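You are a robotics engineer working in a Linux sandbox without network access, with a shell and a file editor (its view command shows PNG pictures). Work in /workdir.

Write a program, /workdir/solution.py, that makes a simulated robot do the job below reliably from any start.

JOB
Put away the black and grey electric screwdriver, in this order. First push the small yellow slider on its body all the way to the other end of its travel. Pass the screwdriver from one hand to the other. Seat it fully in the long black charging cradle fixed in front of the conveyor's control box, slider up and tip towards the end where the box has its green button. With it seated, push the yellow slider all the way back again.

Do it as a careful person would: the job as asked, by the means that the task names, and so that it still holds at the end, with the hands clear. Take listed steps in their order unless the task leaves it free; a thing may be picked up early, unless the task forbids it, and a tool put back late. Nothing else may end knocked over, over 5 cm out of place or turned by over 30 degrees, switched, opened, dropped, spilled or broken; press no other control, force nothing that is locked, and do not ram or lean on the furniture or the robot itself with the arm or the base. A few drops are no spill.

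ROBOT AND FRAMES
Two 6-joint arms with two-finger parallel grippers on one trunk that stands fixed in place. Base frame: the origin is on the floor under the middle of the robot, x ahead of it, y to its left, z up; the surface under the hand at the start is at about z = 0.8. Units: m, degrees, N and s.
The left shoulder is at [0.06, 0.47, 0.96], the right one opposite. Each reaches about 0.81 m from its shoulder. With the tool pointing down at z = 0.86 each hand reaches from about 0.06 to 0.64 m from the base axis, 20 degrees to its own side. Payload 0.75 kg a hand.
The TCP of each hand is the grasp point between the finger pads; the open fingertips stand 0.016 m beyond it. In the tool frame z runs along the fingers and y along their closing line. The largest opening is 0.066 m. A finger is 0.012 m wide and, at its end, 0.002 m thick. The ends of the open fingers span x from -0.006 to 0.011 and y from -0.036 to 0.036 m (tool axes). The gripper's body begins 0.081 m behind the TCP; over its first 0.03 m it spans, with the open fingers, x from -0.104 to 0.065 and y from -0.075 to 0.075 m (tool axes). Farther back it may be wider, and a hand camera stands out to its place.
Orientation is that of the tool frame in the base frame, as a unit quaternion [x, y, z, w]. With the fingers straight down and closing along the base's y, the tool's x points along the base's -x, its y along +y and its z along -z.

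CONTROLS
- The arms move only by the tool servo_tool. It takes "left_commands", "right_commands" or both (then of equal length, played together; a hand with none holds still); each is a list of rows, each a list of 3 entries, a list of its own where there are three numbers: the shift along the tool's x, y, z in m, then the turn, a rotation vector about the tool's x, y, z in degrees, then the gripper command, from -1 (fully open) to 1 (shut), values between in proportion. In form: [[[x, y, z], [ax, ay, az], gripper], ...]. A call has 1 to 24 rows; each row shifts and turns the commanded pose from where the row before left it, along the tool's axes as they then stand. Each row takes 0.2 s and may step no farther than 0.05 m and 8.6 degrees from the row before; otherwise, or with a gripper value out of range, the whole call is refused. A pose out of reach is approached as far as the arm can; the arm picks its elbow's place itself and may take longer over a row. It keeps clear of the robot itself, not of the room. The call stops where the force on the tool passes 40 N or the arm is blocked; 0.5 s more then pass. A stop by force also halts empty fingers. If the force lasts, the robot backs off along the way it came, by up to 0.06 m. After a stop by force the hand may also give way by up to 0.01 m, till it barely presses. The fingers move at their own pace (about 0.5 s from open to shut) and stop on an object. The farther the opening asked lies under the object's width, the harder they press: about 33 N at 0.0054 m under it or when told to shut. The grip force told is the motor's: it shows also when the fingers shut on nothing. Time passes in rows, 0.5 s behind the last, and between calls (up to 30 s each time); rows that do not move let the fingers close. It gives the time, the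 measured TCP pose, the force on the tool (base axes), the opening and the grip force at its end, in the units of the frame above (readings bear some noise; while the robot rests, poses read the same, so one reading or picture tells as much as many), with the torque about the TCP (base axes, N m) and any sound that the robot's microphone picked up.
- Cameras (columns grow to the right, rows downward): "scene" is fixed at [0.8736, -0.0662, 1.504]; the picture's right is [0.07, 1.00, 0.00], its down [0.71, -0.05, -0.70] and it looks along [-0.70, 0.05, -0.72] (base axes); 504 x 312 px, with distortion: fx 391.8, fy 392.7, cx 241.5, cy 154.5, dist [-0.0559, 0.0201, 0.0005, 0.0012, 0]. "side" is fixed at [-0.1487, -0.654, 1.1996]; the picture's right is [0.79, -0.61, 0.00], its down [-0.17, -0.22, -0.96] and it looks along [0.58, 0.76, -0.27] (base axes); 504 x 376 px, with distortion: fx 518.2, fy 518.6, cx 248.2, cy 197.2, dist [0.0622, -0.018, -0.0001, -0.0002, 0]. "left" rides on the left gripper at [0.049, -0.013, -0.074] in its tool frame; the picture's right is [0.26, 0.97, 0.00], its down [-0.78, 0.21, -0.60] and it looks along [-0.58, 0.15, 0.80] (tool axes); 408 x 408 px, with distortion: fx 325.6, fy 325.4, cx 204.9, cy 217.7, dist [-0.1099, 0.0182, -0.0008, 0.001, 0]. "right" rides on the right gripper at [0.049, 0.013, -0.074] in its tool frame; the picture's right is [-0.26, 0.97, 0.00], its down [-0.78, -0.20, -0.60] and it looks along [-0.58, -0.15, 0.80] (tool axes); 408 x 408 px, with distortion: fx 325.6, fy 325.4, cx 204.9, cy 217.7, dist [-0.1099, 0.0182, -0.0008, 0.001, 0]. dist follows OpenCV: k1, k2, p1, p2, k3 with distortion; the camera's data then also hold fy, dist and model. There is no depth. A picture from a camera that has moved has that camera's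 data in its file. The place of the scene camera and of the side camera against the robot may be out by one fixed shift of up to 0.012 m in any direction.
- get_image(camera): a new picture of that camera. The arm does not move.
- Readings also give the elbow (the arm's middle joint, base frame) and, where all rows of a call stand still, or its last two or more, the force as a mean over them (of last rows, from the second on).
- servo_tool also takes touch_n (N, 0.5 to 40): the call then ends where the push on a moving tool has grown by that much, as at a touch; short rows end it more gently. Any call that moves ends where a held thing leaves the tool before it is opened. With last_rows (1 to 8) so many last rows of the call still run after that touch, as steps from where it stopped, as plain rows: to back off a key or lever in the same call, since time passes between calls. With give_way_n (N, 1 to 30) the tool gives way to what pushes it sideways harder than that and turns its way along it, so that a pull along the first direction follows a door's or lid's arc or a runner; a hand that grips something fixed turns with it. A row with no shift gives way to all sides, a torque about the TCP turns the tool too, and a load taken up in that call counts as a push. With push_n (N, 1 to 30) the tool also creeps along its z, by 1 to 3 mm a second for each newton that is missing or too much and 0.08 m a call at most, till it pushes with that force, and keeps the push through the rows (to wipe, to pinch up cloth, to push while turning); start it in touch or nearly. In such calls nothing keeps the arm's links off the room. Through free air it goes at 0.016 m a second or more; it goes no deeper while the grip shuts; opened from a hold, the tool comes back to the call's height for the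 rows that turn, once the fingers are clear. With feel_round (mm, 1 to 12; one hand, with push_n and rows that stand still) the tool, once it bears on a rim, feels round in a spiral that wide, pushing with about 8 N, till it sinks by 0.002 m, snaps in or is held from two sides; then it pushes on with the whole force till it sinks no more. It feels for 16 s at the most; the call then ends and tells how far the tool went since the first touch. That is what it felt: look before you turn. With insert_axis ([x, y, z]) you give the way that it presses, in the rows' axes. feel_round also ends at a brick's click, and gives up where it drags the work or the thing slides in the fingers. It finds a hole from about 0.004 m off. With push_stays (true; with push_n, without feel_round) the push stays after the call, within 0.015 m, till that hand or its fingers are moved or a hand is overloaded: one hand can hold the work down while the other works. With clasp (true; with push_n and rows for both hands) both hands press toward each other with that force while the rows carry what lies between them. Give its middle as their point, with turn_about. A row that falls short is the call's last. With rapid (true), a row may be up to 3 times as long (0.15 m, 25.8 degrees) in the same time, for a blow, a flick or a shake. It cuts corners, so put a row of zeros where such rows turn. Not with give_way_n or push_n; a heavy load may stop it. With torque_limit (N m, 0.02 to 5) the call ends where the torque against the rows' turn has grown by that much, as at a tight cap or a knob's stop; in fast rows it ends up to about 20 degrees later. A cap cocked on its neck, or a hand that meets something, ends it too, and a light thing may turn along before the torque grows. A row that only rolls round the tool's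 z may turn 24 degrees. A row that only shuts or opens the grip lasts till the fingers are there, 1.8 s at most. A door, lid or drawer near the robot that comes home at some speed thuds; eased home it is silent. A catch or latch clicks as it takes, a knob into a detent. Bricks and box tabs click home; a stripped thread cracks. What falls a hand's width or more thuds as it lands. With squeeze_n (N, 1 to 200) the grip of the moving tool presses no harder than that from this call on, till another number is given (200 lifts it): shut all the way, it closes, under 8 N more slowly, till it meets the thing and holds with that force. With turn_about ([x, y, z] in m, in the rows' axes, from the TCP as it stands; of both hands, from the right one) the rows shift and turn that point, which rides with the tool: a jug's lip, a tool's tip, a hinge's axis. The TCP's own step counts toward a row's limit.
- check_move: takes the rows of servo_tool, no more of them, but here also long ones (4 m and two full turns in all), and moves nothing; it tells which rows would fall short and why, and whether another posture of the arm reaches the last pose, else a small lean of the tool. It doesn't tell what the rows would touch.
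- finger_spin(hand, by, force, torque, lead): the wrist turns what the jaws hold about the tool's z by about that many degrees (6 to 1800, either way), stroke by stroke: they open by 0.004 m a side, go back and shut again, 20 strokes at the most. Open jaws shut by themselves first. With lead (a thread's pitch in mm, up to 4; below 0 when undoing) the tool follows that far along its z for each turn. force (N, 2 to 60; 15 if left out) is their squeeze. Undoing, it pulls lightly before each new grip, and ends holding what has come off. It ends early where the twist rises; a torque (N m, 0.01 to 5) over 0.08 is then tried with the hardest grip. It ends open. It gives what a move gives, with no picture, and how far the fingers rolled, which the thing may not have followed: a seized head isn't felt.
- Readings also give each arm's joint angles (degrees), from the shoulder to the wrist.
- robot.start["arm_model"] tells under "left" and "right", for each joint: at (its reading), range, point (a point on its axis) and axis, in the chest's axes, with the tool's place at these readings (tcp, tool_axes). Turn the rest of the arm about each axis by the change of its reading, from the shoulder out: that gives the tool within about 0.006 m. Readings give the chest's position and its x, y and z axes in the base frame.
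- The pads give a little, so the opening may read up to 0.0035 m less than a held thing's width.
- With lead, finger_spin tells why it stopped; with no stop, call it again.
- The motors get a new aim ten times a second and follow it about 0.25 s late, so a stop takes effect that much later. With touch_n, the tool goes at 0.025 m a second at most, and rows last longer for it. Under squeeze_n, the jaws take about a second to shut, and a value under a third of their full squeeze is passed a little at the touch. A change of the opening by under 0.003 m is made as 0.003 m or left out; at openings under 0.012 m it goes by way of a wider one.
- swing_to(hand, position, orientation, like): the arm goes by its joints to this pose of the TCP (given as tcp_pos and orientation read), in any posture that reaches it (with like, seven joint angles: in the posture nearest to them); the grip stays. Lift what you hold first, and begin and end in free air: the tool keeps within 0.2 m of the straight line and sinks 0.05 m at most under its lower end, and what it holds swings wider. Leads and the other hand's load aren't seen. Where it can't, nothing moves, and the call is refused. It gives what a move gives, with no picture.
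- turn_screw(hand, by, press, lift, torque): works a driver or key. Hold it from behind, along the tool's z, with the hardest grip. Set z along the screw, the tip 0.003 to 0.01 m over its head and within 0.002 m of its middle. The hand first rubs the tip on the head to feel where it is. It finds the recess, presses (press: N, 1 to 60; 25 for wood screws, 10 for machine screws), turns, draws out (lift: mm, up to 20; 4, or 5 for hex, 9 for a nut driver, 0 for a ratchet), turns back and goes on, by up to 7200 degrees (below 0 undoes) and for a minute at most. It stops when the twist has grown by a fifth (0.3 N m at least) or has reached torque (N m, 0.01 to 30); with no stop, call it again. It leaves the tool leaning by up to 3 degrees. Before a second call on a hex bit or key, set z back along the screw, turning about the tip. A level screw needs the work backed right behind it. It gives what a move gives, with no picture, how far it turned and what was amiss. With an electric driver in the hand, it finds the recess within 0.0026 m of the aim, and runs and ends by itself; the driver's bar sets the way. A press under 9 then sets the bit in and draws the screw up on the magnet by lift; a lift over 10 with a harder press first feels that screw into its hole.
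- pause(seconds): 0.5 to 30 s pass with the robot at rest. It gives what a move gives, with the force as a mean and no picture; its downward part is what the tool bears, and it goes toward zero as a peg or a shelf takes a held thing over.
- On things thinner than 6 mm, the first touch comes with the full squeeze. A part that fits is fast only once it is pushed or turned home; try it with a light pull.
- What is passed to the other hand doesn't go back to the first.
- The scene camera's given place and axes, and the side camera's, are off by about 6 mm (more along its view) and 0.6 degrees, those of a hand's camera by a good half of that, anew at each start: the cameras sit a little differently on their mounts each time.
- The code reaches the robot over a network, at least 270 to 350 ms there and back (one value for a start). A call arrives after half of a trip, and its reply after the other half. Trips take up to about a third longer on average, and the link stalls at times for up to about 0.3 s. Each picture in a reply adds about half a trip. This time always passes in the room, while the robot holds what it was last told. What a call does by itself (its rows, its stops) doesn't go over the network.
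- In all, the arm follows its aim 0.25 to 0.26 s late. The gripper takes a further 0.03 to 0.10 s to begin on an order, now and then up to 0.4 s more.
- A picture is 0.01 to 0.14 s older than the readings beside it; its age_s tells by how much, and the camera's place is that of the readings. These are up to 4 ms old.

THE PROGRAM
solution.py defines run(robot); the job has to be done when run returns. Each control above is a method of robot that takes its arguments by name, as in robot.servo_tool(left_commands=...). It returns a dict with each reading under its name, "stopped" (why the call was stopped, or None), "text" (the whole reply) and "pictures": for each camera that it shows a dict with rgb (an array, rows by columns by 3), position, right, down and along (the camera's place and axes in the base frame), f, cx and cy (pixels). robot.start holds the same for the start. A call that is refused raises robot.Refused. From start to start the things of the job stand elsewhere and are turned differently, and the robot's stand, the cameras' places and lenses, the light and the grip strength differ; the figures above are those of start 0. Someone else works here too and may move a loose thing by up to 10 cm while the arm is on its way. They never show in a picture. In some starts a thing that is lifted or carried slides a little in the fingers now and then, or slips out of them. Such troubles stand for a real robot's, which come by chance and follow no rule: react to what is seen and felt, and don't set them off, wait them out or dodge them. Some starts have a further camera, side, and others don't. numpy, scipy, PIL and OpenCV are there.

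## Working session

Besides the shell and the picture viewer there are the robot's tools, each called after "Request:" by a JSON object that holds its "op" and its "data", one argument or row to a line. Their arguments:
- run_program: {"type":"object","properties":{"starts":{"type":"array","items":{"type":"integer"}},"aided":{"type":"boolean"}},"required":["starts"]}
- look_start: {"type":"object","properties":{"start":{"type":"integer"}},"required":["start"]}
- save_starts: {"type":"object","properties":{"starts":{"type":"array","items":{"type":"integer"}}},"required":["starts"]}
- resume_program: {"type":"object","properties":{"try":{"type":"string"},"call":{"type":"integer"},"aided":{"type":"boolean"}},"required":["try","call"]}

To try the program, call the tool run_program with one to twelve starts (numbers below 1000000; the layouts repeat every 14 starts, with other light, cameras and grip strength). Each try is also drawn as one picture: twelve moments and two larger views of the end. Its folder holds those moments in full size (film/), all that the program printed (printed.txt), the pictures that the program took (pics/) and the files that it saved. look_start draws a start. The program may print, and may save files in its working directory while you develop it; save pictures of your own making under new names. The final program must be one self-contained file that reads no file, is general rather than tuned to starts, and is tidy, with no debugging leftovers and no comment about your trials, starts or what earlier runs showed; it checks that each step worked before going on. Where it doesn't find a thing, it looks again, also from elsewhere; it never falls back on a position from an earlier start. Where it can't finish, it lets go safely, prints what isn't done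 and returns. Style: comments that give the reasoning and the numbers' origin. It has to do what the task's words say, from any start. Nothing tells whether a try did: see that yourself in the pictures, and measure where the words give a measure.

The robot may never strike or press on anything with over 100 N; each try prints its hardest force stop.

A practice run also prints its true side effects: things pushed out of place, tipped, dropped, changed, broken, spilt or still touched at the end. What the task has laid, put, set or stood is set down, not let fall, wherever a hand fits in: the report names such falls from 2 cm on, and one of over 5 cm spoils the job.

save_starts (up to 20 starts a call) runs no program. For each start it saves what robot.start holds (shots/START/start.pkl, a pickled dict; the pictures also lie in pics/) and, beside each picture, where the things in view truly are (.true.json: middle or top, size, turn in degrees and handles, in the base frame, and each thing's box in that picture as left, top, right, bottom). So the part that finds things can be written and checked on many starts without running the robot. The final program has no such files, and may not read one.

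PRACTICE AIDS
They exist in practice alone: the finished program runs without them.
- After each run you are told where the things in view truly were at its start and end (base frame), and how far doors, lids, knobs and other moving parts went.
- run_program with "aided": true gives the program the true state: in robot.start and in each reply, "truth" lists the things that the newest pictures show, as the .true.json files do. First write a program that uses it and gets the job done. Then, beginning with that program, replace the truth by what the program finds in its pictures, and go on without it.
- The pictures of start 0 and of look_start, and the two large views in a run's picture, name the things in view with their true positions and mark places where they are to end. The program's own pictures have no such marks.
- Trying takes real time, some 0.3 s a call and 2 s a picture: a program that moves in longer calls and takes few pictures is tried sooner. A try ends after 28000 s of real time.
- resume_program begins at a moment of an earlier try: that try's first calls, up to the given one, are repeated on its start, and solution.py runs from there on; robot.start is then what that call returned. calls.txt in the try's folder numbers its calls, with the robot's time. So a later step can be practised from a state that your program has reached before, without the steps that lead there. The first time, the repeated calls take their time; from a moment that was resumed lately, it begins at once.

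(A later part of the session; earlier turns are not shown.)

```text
truly, parts that move: screwdriver direction slider slides from 0 (shut) to 9 (open) mm: 0 at the start, 0 to 9 on the way, 0.1 at the end; screwdriver chuck slides from 0 (shut) to 3 (open) mm: -0 at the start, -0 to -0 on the way, -0 at the end; screwdriver bit turns from 0 (shut) to 360 (open) degrees: -0 at the start, -0 to -0 on the way, 0 at the end; green start button slides from 0 (shut) to 4 (open) mm: -0 at the start, -0 to -0 on the way, -0 at the end; red stop button slides from 0 (shut) to 4 (open) mm: -0 at the start, -0 to -0 on the way, -0 at the end; belt direction switch turns from -45 (shut) to 45 (open) degrees: 45 at the start, 45 to 45 on the way, 45 at the end; belt speed dial turns from -135 (shut) to 135 (open) degrees: 0 at the start, 0 to 0 on the way, 0 at the end; main switch turns from 0 (shut) to 90 (open) degrees: 90 at the start, 90 to 90 on the way, 90 at the end
Done.

start 407: the program ran to its end; ended at 177 s after 91 calls; force stops 0; side effects: none; picture: runs/030_start407/film.png
truly, at the start (base frame, m): screwdriver direction slider middle [0.407, 0.184, 0.841], slid to 0.0 (shut 0.0, open 0.009); electric screwdriver middle [0.423, 0.151, 0.819], turned -65.0 degrees; charging cradle top [0.517, -0.1, 0.812], turned -90.0 degrees; screwdriver bit middle [0.371, 0.264, 0.819], turned to 0.0 degrees (shut 0.0, open 360.0); screwdriver chuck middle [0.381, 0.24, 0.819], slid to -0.0 (shut 0.0, open 0.003); green start button middle [0.588, -0.098, 0.866], slid to -0.0 (shut 0.0, open 0.004); red stop button middle [0.588, -0.145, 0.866], slid to -0.0 (shut 0.0, open 0.004); belt direction switch middle [0.588, -0.197, 0.87], turned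 to 45.0 degrees (shut -45.0, open 45.0); belt speed dial middle [0.588, -0.252, 0.87], turned to 0.0 degrees (shut -135.0, open 135.0); steel screw dish middle [0.605, 0.101, 0.809], turned -90.0 degrees; main switch middle [0.642, -0.24, 0.87], turned to 90.0 degrees (shut 0.0, open 90.0); emergency stop button middle [0.615, -0.313, 0.884], slid to 0.0 (shut 0.0, open 0.006); yellow code scanner middle [0.535, 0.66, 0.813], turned -90.0 degrees; scan button middle [0.535, 0.672, 0.826], slid to -0.0 (shut 0.0, open 0.002); radio power key middle [0.817, 0.386, 0.936], slid to -0.0 (shut 0.0, open 0.001); radio am key middle [0.813, 0.377, 0.92], slid to -0.0 (shut 0.0, open 0.001)
truly, at the end (base frame, m): screwdriver direction slider middle [0.518, -0.062, 0.853], slid to 0.0 (shut 0.0, open 0.009); electric screwdriver middle [0.518, -0.099, 0.831], turned -90.0 degrees; charging cradle top [0.517, -0.1, 0.812], turned -90.0 degrees; belt speed dial middle [0.588, -0.252, 0.87], turned to 0.0 degrees (shut -135.0, open 135.0); emergency stop button middle [0.615, -0.313, 0.884], slid to 0.0 (shut 0.0, open 0.006); contact block slider middle [0.536, -0.56, 0.845], slid to 0.045 (shut 0.0, open 0.045); lid middle [0.628, -0.46, 0.943], turned -90.0 degrees; belt direction switch middle [0.588, -0.197, 0.87], turned to 45.0 degrees (shut -45.0, open 45.0); detergent bottle middle [0.628, -0.46, 0.874], turned -90.0 degrees; red stop button middle [0.588, -0.145, 0.866], slid to -0.0 (shut 0.0, open 0.004); main switch middle [0.642, -0.24, 0.87], turned to 90.0 degrees (shut 0.0, open 90.0); black test lead middle [0.539, -0.644, 0.866]; green start button middle [0.588, -0.098, 0.866], slid to -0.0 (shut 0.0, open 0.004); yellow code scanner middle [0.535, 0.66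, 0.813], turned -90.0 degrees; scan button middle [0.535, 0.672, 0.826], slid to -0.0 (shut 0.0, open 0.002); screwdriver bit middle [0.518, 0.026, 0.831], turned to -0.0 degrees (shut 0.0, open 360.0)
truly, parts that move: screwdriver direction slider slides from 0 (shut) to 9 (open) mm: 0 at the start, 0 to 9 on the way, 0 at the end; screwdriver bit turns from 0 (shut) to 360 (open) degrees: 0 at the start, 0 to 0 on the way, -0 at the end; screwdriver chuck slides from 0 (shut) to 3 (open) mm: -0 at the start, -0 to -0 on the way, -0 at the end; green start button slides from 0 (shut) to 4 (open) mm: -0 at the start, -0 to -0 on the way, -0 at the end; red stop button slides from 0 (shut) to 4 (open) mm: -0 at the start, -0 to -0 on the way, -0 at the end; belt direction switch turns from -45 (shut) to 45 (open) degrees: 45 at the start, 45 to 45 on the way, 45 at the end; belt speed dial turns from -135 (shut) to 135 (open) degrees: 0 at the start, 0 to 0 on the way, 0 at the end; main switch turns from 0 (shut) to 90 (open) degrees: 90 at the start, 90 to 90 on the way, 90 at the end
Done.

start 408: the program ran to its end; ended at 204 s after 98 calls; force stops 0; side effects: none; picture: runs/030_start408/film.png
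truly, at the start (base frame, m): screwdriver direction slider middle [0.351, 0.341, 0.841], slid to 0.0 (shut 0.0, open 0.009); electric screwdriver middle [0.362, 0.305, 0.819], turned -73.0 degrees; charging cradle top [0.517, -0.1, 0.812], turned -90.0 degrees; screwdriver bit middle [0.326, 0.425, 0.819], turned to -0.0 degrees (shut 0.0, open 360.0); screwdriver chuck middle [0.334, 0.4, 0.819], slid to -0.0 (shut 0.0, open 0.003); green start button middle [0.588, -0.098, 0.866], slid to -0.0 (shut 0.0, open 0.004); red stop button middle [0.588, -0.145, 0.866], slid to -0.0 (shut 0.0, open 0.004); belt direction switch middle [0.588, -0.197, 0.87], turned to 45.0 degrees (shut -45.0, open 45.0); scan button middle [0.535, 0.672, 0.826], slid to -0.0 (shut 0.0, open 0.002); yellow code scanner middle [0.535, 0.66, 0.813], turned -90.0 degrees; steel screw dish middle [0.605, 0.184, 0.809], turned -90.0 degrees; belt speed dial middle [0.588, -0.252, 0.87], turned to 0.0 degrees (shut -135.0, open 135.0)
truly, at the end (base frame, m): screwdriver direction slider middle [0.518, -0.058, 0.853], slid to 0.0 (shut 0.0, open 0.009); electric screwdriver middle [0.518, -0.095, 0.831], turned -90.0 degrees; charging cradle top [0.517, -0.1, 0.812], turned -90.0 degrees; belt speed dial middle [0.588, -0.252, 0.87], turned to 0.0 degrees (shut -135.0, open 135.0); emergency stop button middle [0.615, -0.313, 0.884], slid to 0.0 (shut 0.0, open 0.006); lid middle [0.628, -0.46, 0.943], turned -90.0 degrees; contact block slider middle [0.536, -0.56, 0.845], slid to 0.045 (shut 0.0, open 0.045); belt direction switch middle [0.588, -0.197, 0.87], turned to 45.0 degrees (shut -45.0, open 45.0); detergent bottle middle [0.628, -0.46, 0.874], turned -90.0 degrees; red stop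 button middle [0.588, -0.145, 0.866], slid to -0.0 (shut 0.0, open 0.004); main switch middle [0.642, -0.24, 0.87], turned to 90.0 degrees (shut 0.0, open 90.0); black test lead middle [0.539, -0.644, 0.866]; steel screw dish middle [0.605, 0.184, 0.809], turned -90.0 degrees; green start button middle [0.588, -0.098, 0.866], slid to -0.0 (shut 0.0, open 0.004); yellow code scanner middle [0.535, 0.66, 0.813], turned -90.0 degrees; scan button middle [0.535, 0.672, 0.826], slid to -0.0 (shut 0.0, open 0.002)
truly, parts that move: screwdriver direction slider slides from 0 (shut) to 9 (open) mm: 0 at the start, 0 to 9 on the way, 0 at the end; screwdriver bit turns from 0 (shut) to 360 (open) degrees: -0 at the start, -0 to -0 on the way, 0 at the end; screwdriver chuck slides from 0 (shut) to 3 (open) mm: -0 at the start, -0 to -0 on the way, -0 at the end; green start button slides from 0 (shut) to 4 (open) mm: -0 at the start, -0 to -0 on the way, -0 at the end; red stop button slides from 0 (shut) to 4 (open) mm: -0 at the start, -0 to -0 on the way, -0 at the end; belt direction switch turns from -45 (shut) to 45 (open) degrees: 45 at the start, 45 to 45 on the way, 45 at the end; scan button slides from 0 (shut) to 2 (open) mm: -0 at the start, -0 to -0 on the way, -0 at the end; belt speed dial turns from -135 (shut) to 135 (open) degrees: 0 at the start, 0 to 0 on the way, 0 at the end
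Done.

start 409: the program ran to its end; ended at 179 s after 91 calls; force stops 0; side effects: none; picture: runs/030_start409/film.png
truly, at the start (base frame, m): screwdriver direction slider middle [0.326, 0.14, 0.841], slid to 0.0 (shut 0.0, open 0.009); electric screwdriver middle [0.354, 0.117, 0.819], turned -39.0 degrees; charging cradle top [0.517, -0.1, 0.812], turned -90.0 degrees; green start button middle [0.588, -0.098, 0.866], slid to -0.0 (shut 0.0, open 0.004); red stop button middle [0.588, -0.145, 0.866], slid to -0.0 (shut 0.0, open 0.004); belt direction switch middle [0.588, -0.197, 0.87], turned to 45.0 degrees (shut -45.0, open 45.0); screwdriver chuck middle [0.277, 0.179, 0.819], slid to -0.0 (shut 0.0, open 0.003); screwdriver bit middle [0.257, 0.195, 0.819], turned to 0.0 degrees (shut 0.0, open 360.0); steel screw dish middle [0.605, 0.193, 0.809], turned -90.0 degrees; belt speed dial middle [0.588, -0.252, 0.87], turned to 0.0 degrees (shut -135.0, open 135.0); main switch middle [0.642, -0.24, 0.87], turned to 90.0 degrees (shut 0.0, open 90.0); emergency stop button middle [0.615, -0.313, 0.884], slid to 0.0 (shut 0.0, open 0.006); radio upper left soft key middle [0.809, 0.351, 0.902], slid to -0.0 (shut 0.0, open 0.001); radio power key middle [0.817, 0.386, 0.936], slid to -0.0 (shut 0.0, open 0.001); small white edge block middle [0.761, 0.277, 0.809], turned -90.0 degrees; radio am key middle [0.813, 0.377, 0.92], slid to -0.0 (shut 0.0, open 0.001)
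truly, at the end (base frame, m): screwdriver direction slider middle [0.516, -0.062, 0.853], slid to 0.0001 (shut 0.0, open 0.009); electric screwdriver middle [0.517, -0.099, 0.831], turned -90.0 degrees; charging cradle top [0.517, -0.1, 0.812], turned -90.0 degrees; belt speed dial middle [0.588, -0.252, 0.87], turned to 0.0 degrees (shut -135.0, open 135.0); emergency stop button middle [0.615, -0.313, 0.884], slid to 0.0 (shut 0.0, open 0.006); contact block slider middle [0.536, -0.56, 0.845], slid to 0.045 (shut 0.0, open 0.045); lid middle [0.628, -0.46, 0.943], turned -90.0 degrees; belt direction switch middle [0.588, -0.197, 0.87], turned to 45.0 degrees (shut -45.0, open 45.0); detergent bottle middle [0.628, -0.46, 0.874], turned -90.0 degrees; red stop button middle [0.588, -0.145, 0.866], slid to -0.0 (shut 0.0, open 0.004); main switch middle [0.642, -0.24, 0.87], turned to 90.0 degrees (shut 0.0, open 90.0); black test lead middle [0.539, -0.644, 0.866]; steel screw dish middle [0.605, 0.193, 0.809], turned -90.0 degrees; green start button middle [0.588, -0.098, 0.866], slid to -0.0 (shut 0.0, open 0.004); yellow code scanner middle [0.535, 0.66, 0.813], turned -90.0 degrees; screwdriver bit middle [0.516, 0.025, 0.831], turned to -0.0 degrees (shut 0.0, open 360.0)
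truly, parts that move: screwdriver direction slider slides from 0 (shut) to 9 (open) mm: 0 at the start, 0 to 9 on the way, 0.1 at the end; green start button slides from 0 (shut) to 4 (open) mm: -0 at the start, -0 to -0 on the way, -0 at the end; red stop button slides from 0 (shut) to 4 (open) mm: -0 at the start, -0 to -0 on the way, -0 at the end; belt direction switch turns from -45 (shut) to 45 (open) degrees: 45 at the start, 45 to 45 on the way, 45 at the end; screwdriver chuck slides from 0 (shut) to 3 (open) mm: -0 at the start, -0 to -0 on the way, -0 at the end; screwdriver bit turns from 0 (shut) to 360 (open) degrees: 0 at the start, 0 to 0 on the way, -0 at the end; belt speed dial turns from -135 (shut) to 135 (open) degrees: 0 at the start, 0 to 0 on the way, 0 at the end; main switch turns from 0 (shut) to 90 (open) degrees: 90 at the start, 90 to 90 on the way, 90 at the end
Done.

start 410: the program ran to its end; ended at 303 s after 160 calls; force stops 0; side effects: none; picture: runs/030_start410/film.png
truly, at the start (base frame, m): screwdriver direction slider middle [0.319, -0.068, 0.841], slid to 0.0 (shut 0.0, open 0.009); electric screwdriver middle [0.356, -0.068, 0.819], turned 0.0 degrees; charging cradle top [0.517, -0.15, 0.812], turned -90.0 degrees; screwdriver chuck middle [0.257, -0.069, 0.819], slid to -0.0 (shut 0.0, open 0.003); screwdriver bit middle [0.231, -0.069, 0.819], turned to -0.0 degrees (shut 0.0, open 360.0); belt direction switch middle [0.588, -0.247, 0.87], turned to 45.0 degrees (shut -45.0, open 45.0); belt speed dial middle [0.588, -0.302, 0.87], turned to 0.0 degrees (shut -135.0, open 135.0); red stop button middle [0.588, -0.195, 0.866], slid to -0.0 (shut 0.0, open 0.004); green start button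 middle [0.588, -0.148, 0.866], slid to -0.0 (shut 0.0, open 0.004); emergency stop button middle [0.615, -0.363, 0.884], slid to 0.0 (shut 0.0, open 0.006); main switch middle [0.642, -0.29, 0.87], turned to 90.0 degrees (shut 0.0, open 90.0); lid middle [0.628, -0.51, 0.943], turned -90.0 degrees; pan head screw middle [0.623, -0.019, 0.807], turned 137.0 degrees; pan head screw middle [0.626, -0.007, 0.807], turned -62.0 degrees; pan head screw middle [0.634, -0.021, 0.807], turned 19.0 degrees; steel screw dish middle [0.637, -0.015, 0.809], turned -90.0 degrees
truly, at the end (base frame, m): screwdriver direction slider middle [0.518, -0.116, 0.853], slid to 0.0 (shut 0.0, open 0.009); electric screwdriver middle [0.518, -0.153, 0.831], turned -90.0 degrees; charging cradle top [0.517, -0.15, 0.812], turned -90.0 degrees; belt speed dial middle [0.588, -0.302, 0.87], turned to 0.0 degrees (shut -135.0, open 135.0); belt direction switch middle [0.588, -0.247, 0.87], turned to 45.0 degrees (shut -45.0, open 45.0); emergency stop button middle [0.615, -0.363, 0.884], slid to 0.0 (shut 0.0, open 0.006); red stop button middle [0.588, -0.195, 0.866], slid to -0.0 (shut 0.0, open 0.004); lid middle [0.628, -0.51, 0.943], turned -90.0 degrees; main switch middle [0.642, -0.29, 0.87], turned to 90.0 degrees (shut 0.0, open 90.0); contact block slider middle [0.536, -0.61, 0.845], slid to 0.045 (shut 0.0, open 0.045); green start button middle [0.588, -0.148, 0.866], slid to -0.0 (shut 0.0, open 0.004); detergent bottle middle [0.628, -0.51, 0.874], turned -90.0 degrees; screwdriver chuck middle [0.518, -0.054, 0.831], slid to -0.0 (shut 0.0, open 0.003); screwdriver bit middle [0.518, -0.028, 0.831], turned to -0.0 degrees (shut 0.0, open 360.0); black test lead middle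 [0.539, -0.694, 0.866]
truly, parts that move: screwdriver direction slider slides from 0 (shut) to 9 (open) mm: 0 at the start, 0 to 9 on the way, 0 at the end; screwdriver chuck slides from 0 (shut) to 3 (open) mm: -0 at the start, -0 to -0 on the way, -0 at the end; screwdriver bit turns from 0 (shut) to 360 (open) degrees: -0 at the start, -0 to -0 on the way, -0 at the end; belt direction switch turns from -45 (shut) to 45 (open) degrees: 45 at the start, 45 to 45 on the way, 45 at the end; belt speed dial turns from -135 (shut) to 135 (open) degrees: 0 at the start, 0 to 0 on the way, 0 at the end; red stop button slides from 0 (shut) to 4 (open) mm: -0 at the start, -0 to -0 on the way, -0 at the end; green start button slides from 0 (shut) to 4 (open) mm: -0 at the start, -0 to -0 on the way, -0 at the end; emergency stop button slides from 0 (shut) to 6 (open) mm: 0 at the start, 0 to 0 on the way, 0 at the end
Starting over from where things are: stopped in row 6 (left hand): the held thing left the tool; the commanded pose is now the measured one
Starting over from where things are: stopped in row 23 (left hand): the held thing left the tool; the commanded pose is now the measured one
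Laying the screwdriver out anew: the slider does not face up
Done.

start 411: the program ran to its end; ended at 181 s after 89 calls; force stops 0; side effects: none; picture: runs/030_start411/film.png
truly, at the start (base frame, m): screwdriver direction slider middle [0.306, -0.078, 0.841], slid to 0.0 (shut 0.0, open 0.009); electric screwdriver middle [0.317, -0.114, 0.819], turned -72.0 degrees; charging cradle top [0.567, -0.15, 0.812], turned -90.0 degrees; screwdriver bit middle [0.279, 0.005, 0.819], turned to -0.0 degrees (shut 0.0, open 360.0); screwdriver chuck middle [0.287, -0.019, 0.819], slid to -0.0 (shut 0.0, open 0.003); belt speed dial middle [0.638, -0.302, 0.87], turned to 0.0 degrees (shut -135.0, open 135.0); emergency stop button middle [0.665, -0.363, 0.884], slid to 0.0 (shut 0.0, open 0.006); lid middle [0.678, -0.51, 0.943], turned -90.0 degrees; belt direction switch middle [0.638, -0.247, 0.87], turned to 45.0 degrees (shut -45.0, open 45.0); contact block slider middle [0.586, -0.61, 0.845], slid to 0.045 (shut 0.0, open 0.045); detergent bottle middle [0.678, -0.51, 0.874], turned -90.0 degrees; main switch middle [0.692, -0.29, 0.87], turned to 90.0 degrees (shut 0.0, open 90.0); pan head screw middle [0.528, -0.019, 0.807], turned 137.0 degrees; pan head screw middle [0.531, -0.007, 0.807], turned -62.0 degrees; red stop button middle [0.638, -0.195, 0.866], slid to -0.0 (shut 0.0, open 0.004); pan head screw middle [0.54, 0.005, 0.807], turned 9.0 degrees
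truly, at the end (base frame, m): screwdriver direction slider middle [0.567, -0.113, 0.853], slid to 0.0001 (shut 0.0, open 0.009); electric screwdriver middle [0.567, -0.15, 0.831], turned -90.0 degrees; charging cradle top [0.567, -0.15, 0.812], turned -90.0 degrees; belt speed dial middle [0.638, -0.302, 0.87], turned to 0.0 degrees (shut -135.0, open 135.0); belt direction switch middle [0.638, -0.247, 0.87], turned to 45.0 degrees (shut -45.0, open 45.0); emergency stop button middle [0.665, -0.363, 0.884], slid to 0.0 (shut 0.0, open 0.006); red stop button middle [0.638, -0.195, 0.866], slid to -0.0 (shut 0.0, open 0.004); contact block slider middle [0.586, -0.61, 0.845], slid to 0.045 (shut 0.0, open 0.045); lid middle [0.678, -0.51, 0.943], turned -90.0 degrees; main switch middle [0.692, -0.29, 0.87], turned to 90.0 degrees (shut 0.0, open 90.0); green start button middle [0.638, -0.148, 0.866], slid to -0.0 (shut 0.0, open 0.004); detergent bottle middle [0.678, -0.51, 0.874], turned -90.0 degrees; yellow code scanner middle [0.585, 0.61, 0.813], turned -90.0 degrees; screwdriver chuck middle [0.567, -0.051, 0.831], slid to -0.0 (shut 0.0, open 0.003)
truly, parts that move: screwdriver direction slider slides from 0 (shut) to 9 (open) mm: 0 at the start, 0 to 9 on the way, 0.1 at the end; screwdriver bit turns from 0 (shut) to 360 (open) degrees: -0 at the start, -0 to -0 on the way, -0 at the end; screwdriver chuck slides from 0 (shut) to 3 (open) mm: -0 at the start, -0 to -0 on the way, -0 at the end; belt speed dial turns from -135 (shut) to 135 (open) degrees: 0 at the start, 0 to 0 on the way, 0 at the end; emergency stop button slides from 0 (shut) to 6 (open) mm: 0 at the start, 0 to 0 on the way, 0 at the end; belt direction switch turns from -45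 (shut) to 45 (open) degrees: 45 at the start, 45 to 45 on the way, 45 at the end; contact block slider slides from 0 (shut) to 45 (open) mm: 45 at the start, 45 to 45 on the way, 45 at the end; main switch turns from 0 (shut) to 90 (open) degrees: 90 at the start, 90 to 90 on the way, 90 at the end
Done.
```

View /workdir/runs/030_start410/film.png

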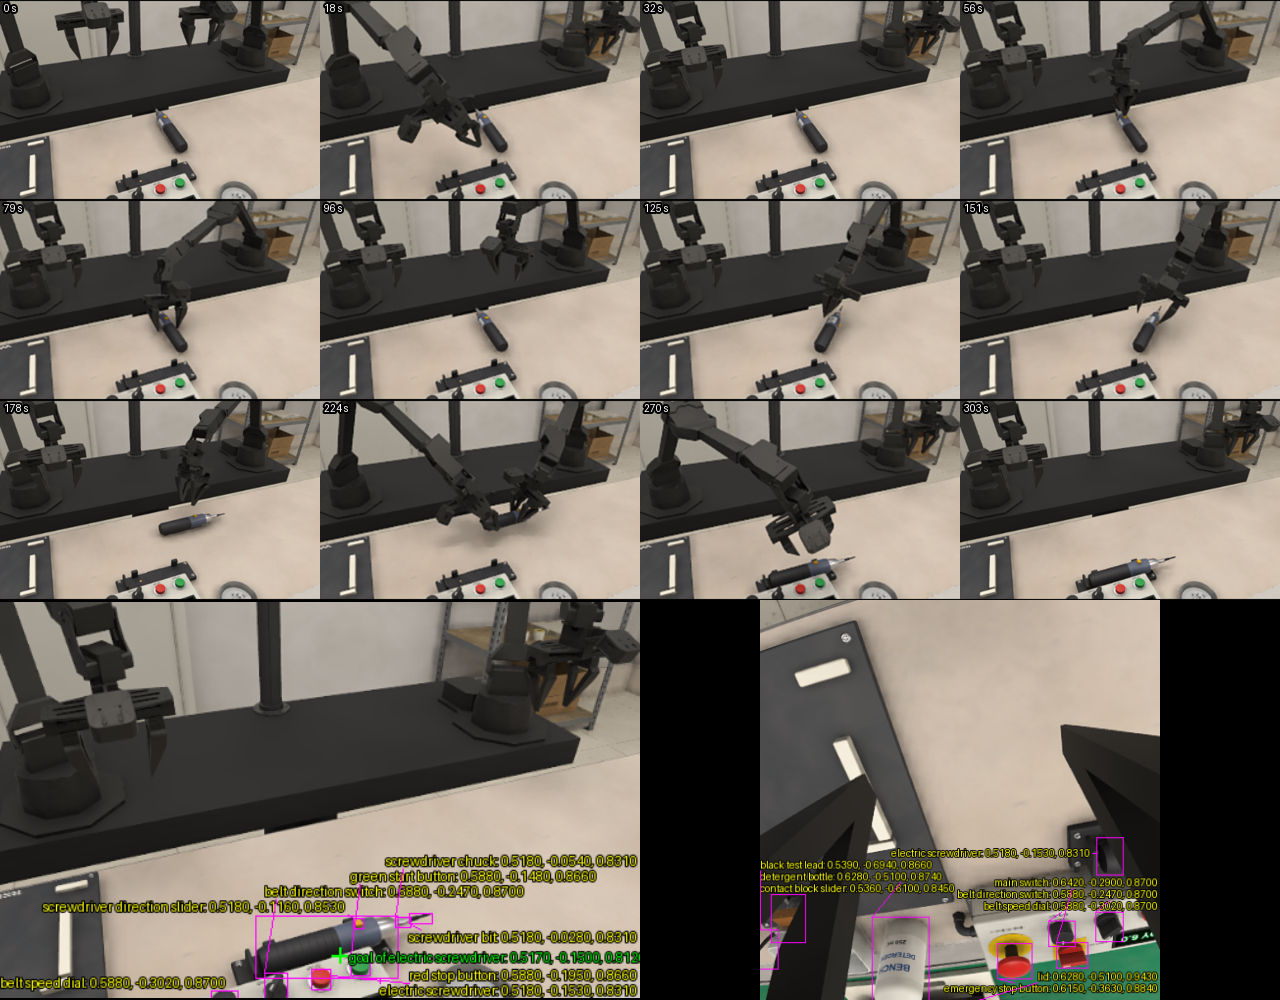

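```bash
cd /workdir; cut -c1-150 runs/030_start410/calls.txt | sed -n 36,160p; ls runs/030_start410/film; sed -n '/^class Job/,$p' solution.py | tail -150; cmp solution.py runs/030_start410/solution.py && echo same
```

```text
36 62.0 s servo_tool
37 63.7 s servo_tool
38 64.0 s get_image
39 66.3 s servo_tool
40 72.0 s servo_tool
41 73.0 s servo_tool
42 73.3 s get_image
43 75.5 s servo_tool
44 75.8 s get_image
45 78.7 s servo_tool
46 80.5 s servo_tool
47 81.9 s servo_tool
48 82.3 s get_image
49 84.9 s servo_tool
50 87.2 s servo_tool
51 88.8 s servo_tool
52 89.1 s get_image
53 89.6 s get_image
54 90.1 s get_image
55 90.6 s get_image
56 96.1 s servo_tool
57 96.4 s get_image
58 97.1 s get_image
59 100.5 s servo_tool
60 100.9 s get_image
61 107.0 s servo_tool
62 107.3 s get_image
63 109.5 s servo_tool
64 109.8 s get_image
65 112.6 s servo_tool
66 114.1 s servo_tool
67 114.4 s get_image
68 117.0 s servo_tool
69 118.9 s servo_tool
70 124.7 s servo_tool
71 126.9 s servo_tool
72 128.5 s servo_tool
73 128.9 s get_image
74 129.3 s get_image
75 129.8 s get_image
76 130.3 s get_image
77 134.7 s servo_tool
78 135.0 s get_image
79 137.8 s servo_tool
80 138.2 s get_image
81 138.9 s get_image
82 144.3 s servo_tool
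83 144.7 s get_image
84 150.7 s servo_tool
85 151.7 s servo_tool
86 152.1 s get_image
87 154.4 s servo_tool
88 154.8 s get_image
89 157.8 s servo_tool
90 159.2 s servo_tool
91 159.5 s get_image
92 162.4 s servo_tool
93 164.4 s servo_tool
94 169.1 s servo_tool
95 171.9 s servo_tool
96 173.4 s servo_tool
97 176.0 s servo_tool
98 177.5 s servo_tool
99 177.8 s get_image
100 178.3 s get_image
101 178.7 s get_image
102 179.3 s get_image
103 183.4 s servo_tool
104 183.7 s get_image
105 184.3 s get_image
106 189.0 s servo_tool
107 189.3 s get_image
108 195.3 s servo_tool
109 195.7 s get_image
110 197.9 s servo_tool
111 198.2 s get_image
112 201.0 s servo_tool
113 202.8 s servo_tool
114 204.8 s servo_tool
115 205.1 s get_image
116 207.9 s servo_tool
117 209.7 s servo_tool
118 211.6 s servo_tool
119 211.9 s get_image
120 217.9 s servo_tool
121 218.9 s servo_tool
122 221.1 s servo_tool
123 221.4 s get_image
124 224.2 s servo_tool
125 224.6 s get_image
126 227.7 s servo_tool
127 228.0 s get_image
128 230.0 s servo_tool
129 230.3 s get_image
130 232.2 s servo_tool
131 235.0 s servo_tool
132 240.7 s servo_tool
133 241.0 s get_image
134 245.8 s servo_tool
135 246.2 s get_image
136 249.8 s servo_tool
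137 253.1 s servo_tool
138 255.3 s servo_tool
139 258.4 s servo_tool
140 260.6 s servo_tool
141 262.4 s servo_tool
142 262.8 s get_image
143 264.9 s servo_tool
144 270.2 s servo_tool
145 270.6 s get_image
146 272.9 s servo_tool
147 273.2 s get_image
148 275.2 s servo_tool
149 277.0 s servo_tool
150 279.0 s servo_tool
151 281.1 s servo_tool
152 282.9 s servo_tool
153 285.0 s servo_tool
154 286.8 s servo_tool
155 288.4 s servo_tool
156 288.7 s get_image
157 294.3 s servo_tool
158 294.6 s get_image
159 296.8 s servo_tool
160 302.4 s servo_tool
00_0s.png
01_18s.png
02_32s.png
03_56s.png
04_79s.png
05_96s.png
06_125s.png
07_151s.png
08_178s.png
09_224s.png
10_270s.png
11_303s.png
        right.move(raised(self.driver @ shift(-0.085 * X) @ seating_grip(), 0.07))
        right.move(raised(self.driver @ shift(-0.055 * X) @ seating_grip(), 0.04), 0.08)
        self.see(right, lying=False)
        right.move(self.driver @ shift(-0.045 * X) @ seating_grip(), 0.06, within=0.004)
        self.keep_in_sight(right, lying=False)
        right.move(self.driver @ seating_grip(), 0.05, within=0.0025)
        self.keep_in_sight(right, lying=False)
        if not left.holding:
            raise Trouble("the screwdriver slipped out of the left hand")
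        self.take_hold(right)
        try:
            left.set_fingers(OPEN)
        finally:
            self.passed = right.holding
        self.withdraw(left)
        self.park(left)
        self.check_hold(right)

    def seat(self):
        arm = self.right
        arm.tilt = self.cradle_tilt
        seat = self.seat_pose()
        # The black handle cannot be measured over the black plate, so the last check is made beside it.
        self.carry(arm, seat @ shift([0, 0.08, 0.033]))
        arm.move(raised(seat, 0.038) @ inv(arm.load), 0.06, within=0.0025)      # 18 mm over the posts
        if not arm.holding:
            raise Trouble("the screwdriver slipped out of the right hand")
        arm.move(raised(seat, -0.003) @ inv(arm.load), 0.03)
        arm.set_fingers(NARROW)
        self.seated, self.returning = None, False
        arm.move(raised(arm.pose, 0.06), 0.05)
        arm.set_fingers(OPEN)

    # ------------------------------------------------------------ putting things right

    def withdraw(self, arm):
        """Take a hand away from the screwdriver and from the other hand, and open it."""
        if 0.004 < arm.width < NARROW - 0.003:      # fingers shut on nothing stay shut until they are clear
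            arm.set_fingers(NARROW)
        if norm((arm.pose - arm.other.pose)[:3, 3]) < 0.12:
            away = -0.07 * arm.pose[:3, 2] if arm is self.left else 0.008 * Z - 0.08 * self.cradle[:3, 0]
            arm.move(shift(away) @ arm.pose, 0.07)
        self.rise(arm)
        if arm.width < OPEN - 0.003:
            arm.set_fingers(OPEN)

    def set_down(self, arm, unroll=0):
        """Lay the held screwdriver in the middle, heading as nearly like the cradle as the arm allows."""
        self.park(arm.other)
        roll = roll_of(arm.pose @ arm.load) - unroll
        poses = [self.meeting() @ turn(Z, swing) @ turn(X, roll) @ inv(arm.load)
                 for swing in sorted(range(-180, 180, 30), key=abs)]
        self.lift(arm)
        pose = next((pose for pose in poses
                     if arm.reaches([pose], 5) and arm.carries(arm.pose, raised(pose, LIFT), arm.load)), poses[0])
        arm.move(raised(pose, LIFT), 0.08, within=0.006)
        arm.move(raised(pose, -0.003), 0.03)
        self.withdraw(arm)

    def let_go(self):
        """From any state, end with the screwdriver lying and both hands open and up."""
        carrier = next((arm for arm in (self.left, self.right) if arm.holding and arm.load is not None), None)
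        for arm in (self.right, self.left):
            if arm is not carrier:
                self.withdraw(arm)
        if carrier:
            self.set_down(carrier)
        self.driver = None

    def lay_out(self):
        """Fetch the screwdriver to the middle, and roll it towards slider up.

        A hand rolled by more than 20 degrees meets the table, so one grip unrolls it by 40 at most.
        """
        self.seated = False
        half = np.clip(roll_of(self.driver) / 2, -20, 20)
        grips = [attitude(-0.005, 0.008, lean, half + roll, spin)
                 for roll in (0, -20, 20) if abs(half + roll) < 25
                 for lean in (0, 20, -20, 40, -40) for spin in (0, 180)]
        goals = self.meeting() @ turn(X, -2 * half), None
        for arm, goal in product([self.right] if self.passed else [self.left, self.right], goals):
            try:
                self.pick(arm, grips, goal)
            except Awkward:
                continue
            self.set_down(arm, 2 * half)
            return
        raise Trouble("the screwdriver lies out of reach")

    # ------------------------------------------------------------ the steps in their order

    def work(self):
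        """Do the steps that are still open, from wherever the screwdriver lies.

        Only the right arm reaches the cradle, so the left one begins. After the pass it stays away.
        """
        left, right = self.left, self.right
        if self.cradle is None:
            self.search(right, spot_cradle, self.see_cradle, "cradle")
        if self.home is None:
            self.face_slider(left, SLIDER_REAR)
            self.home = min((SLIDER_FRONT, SLIDER_REAR), key=lambda end: abs(self.slider - end))
        if not self.passed:
            self.push_slider(left, other_end(self.home))
            self.pushed = True
            self.pick(left, [giving_grip(roll) for roll in (0, 8, -8, 16, -16)], self.meeting())
            self.hand_over()
            self.seat()
        elif self.seated is False:
            self.face_slider(right, self.home)
            self.pick(right, [seating_grip(roll) for roll in (-12, -18)], self.seat_pose())
            self.seat()
        self.check_seat()
        if self.slider_end() == self.home and not self.returning:       # a jolt has thrown it back early
            self.push_slider(right, other_end(self.home))
        self.returning = True
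        self.push_slider(right, self.home)
        self.check_seat()
        self.returned = self.slider_end() == self.home

    def report(self):
        steps = {"push the slider over": self.pushed, "pass the screwdriver to the other hand": self.passed,
                 "seat it in the cradle": self.seated, "push the slider back": self.returned}
        left_open = [step for step, done in steps.items() if not done]
        print("Not done: " + "; ".join(left_open) if left_open else "Done.")


def run(robot):
    job = Job(robot)
    for _ in range(ATTEMPTS):
        try:
            job.let_go()
            try:
                job.work()
            except Awkward as trouble:
                print(f"Laying the screwdriver out anew: {trouble}")
                job.lay_out()
        except Trouble as trouble:
            print(f"Starting over from where things are: {trouble}")
        if job.returned:
            break
    for _ in range(3):      # a slip on the way cuts this short, too
        try:
            job.let_go()
            job.park(job.right)
            job.park(job.left)
            break
        except Trouble as trouble:
            print(f"While clearing the hands: {trouble}")
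    job.report()
same
```

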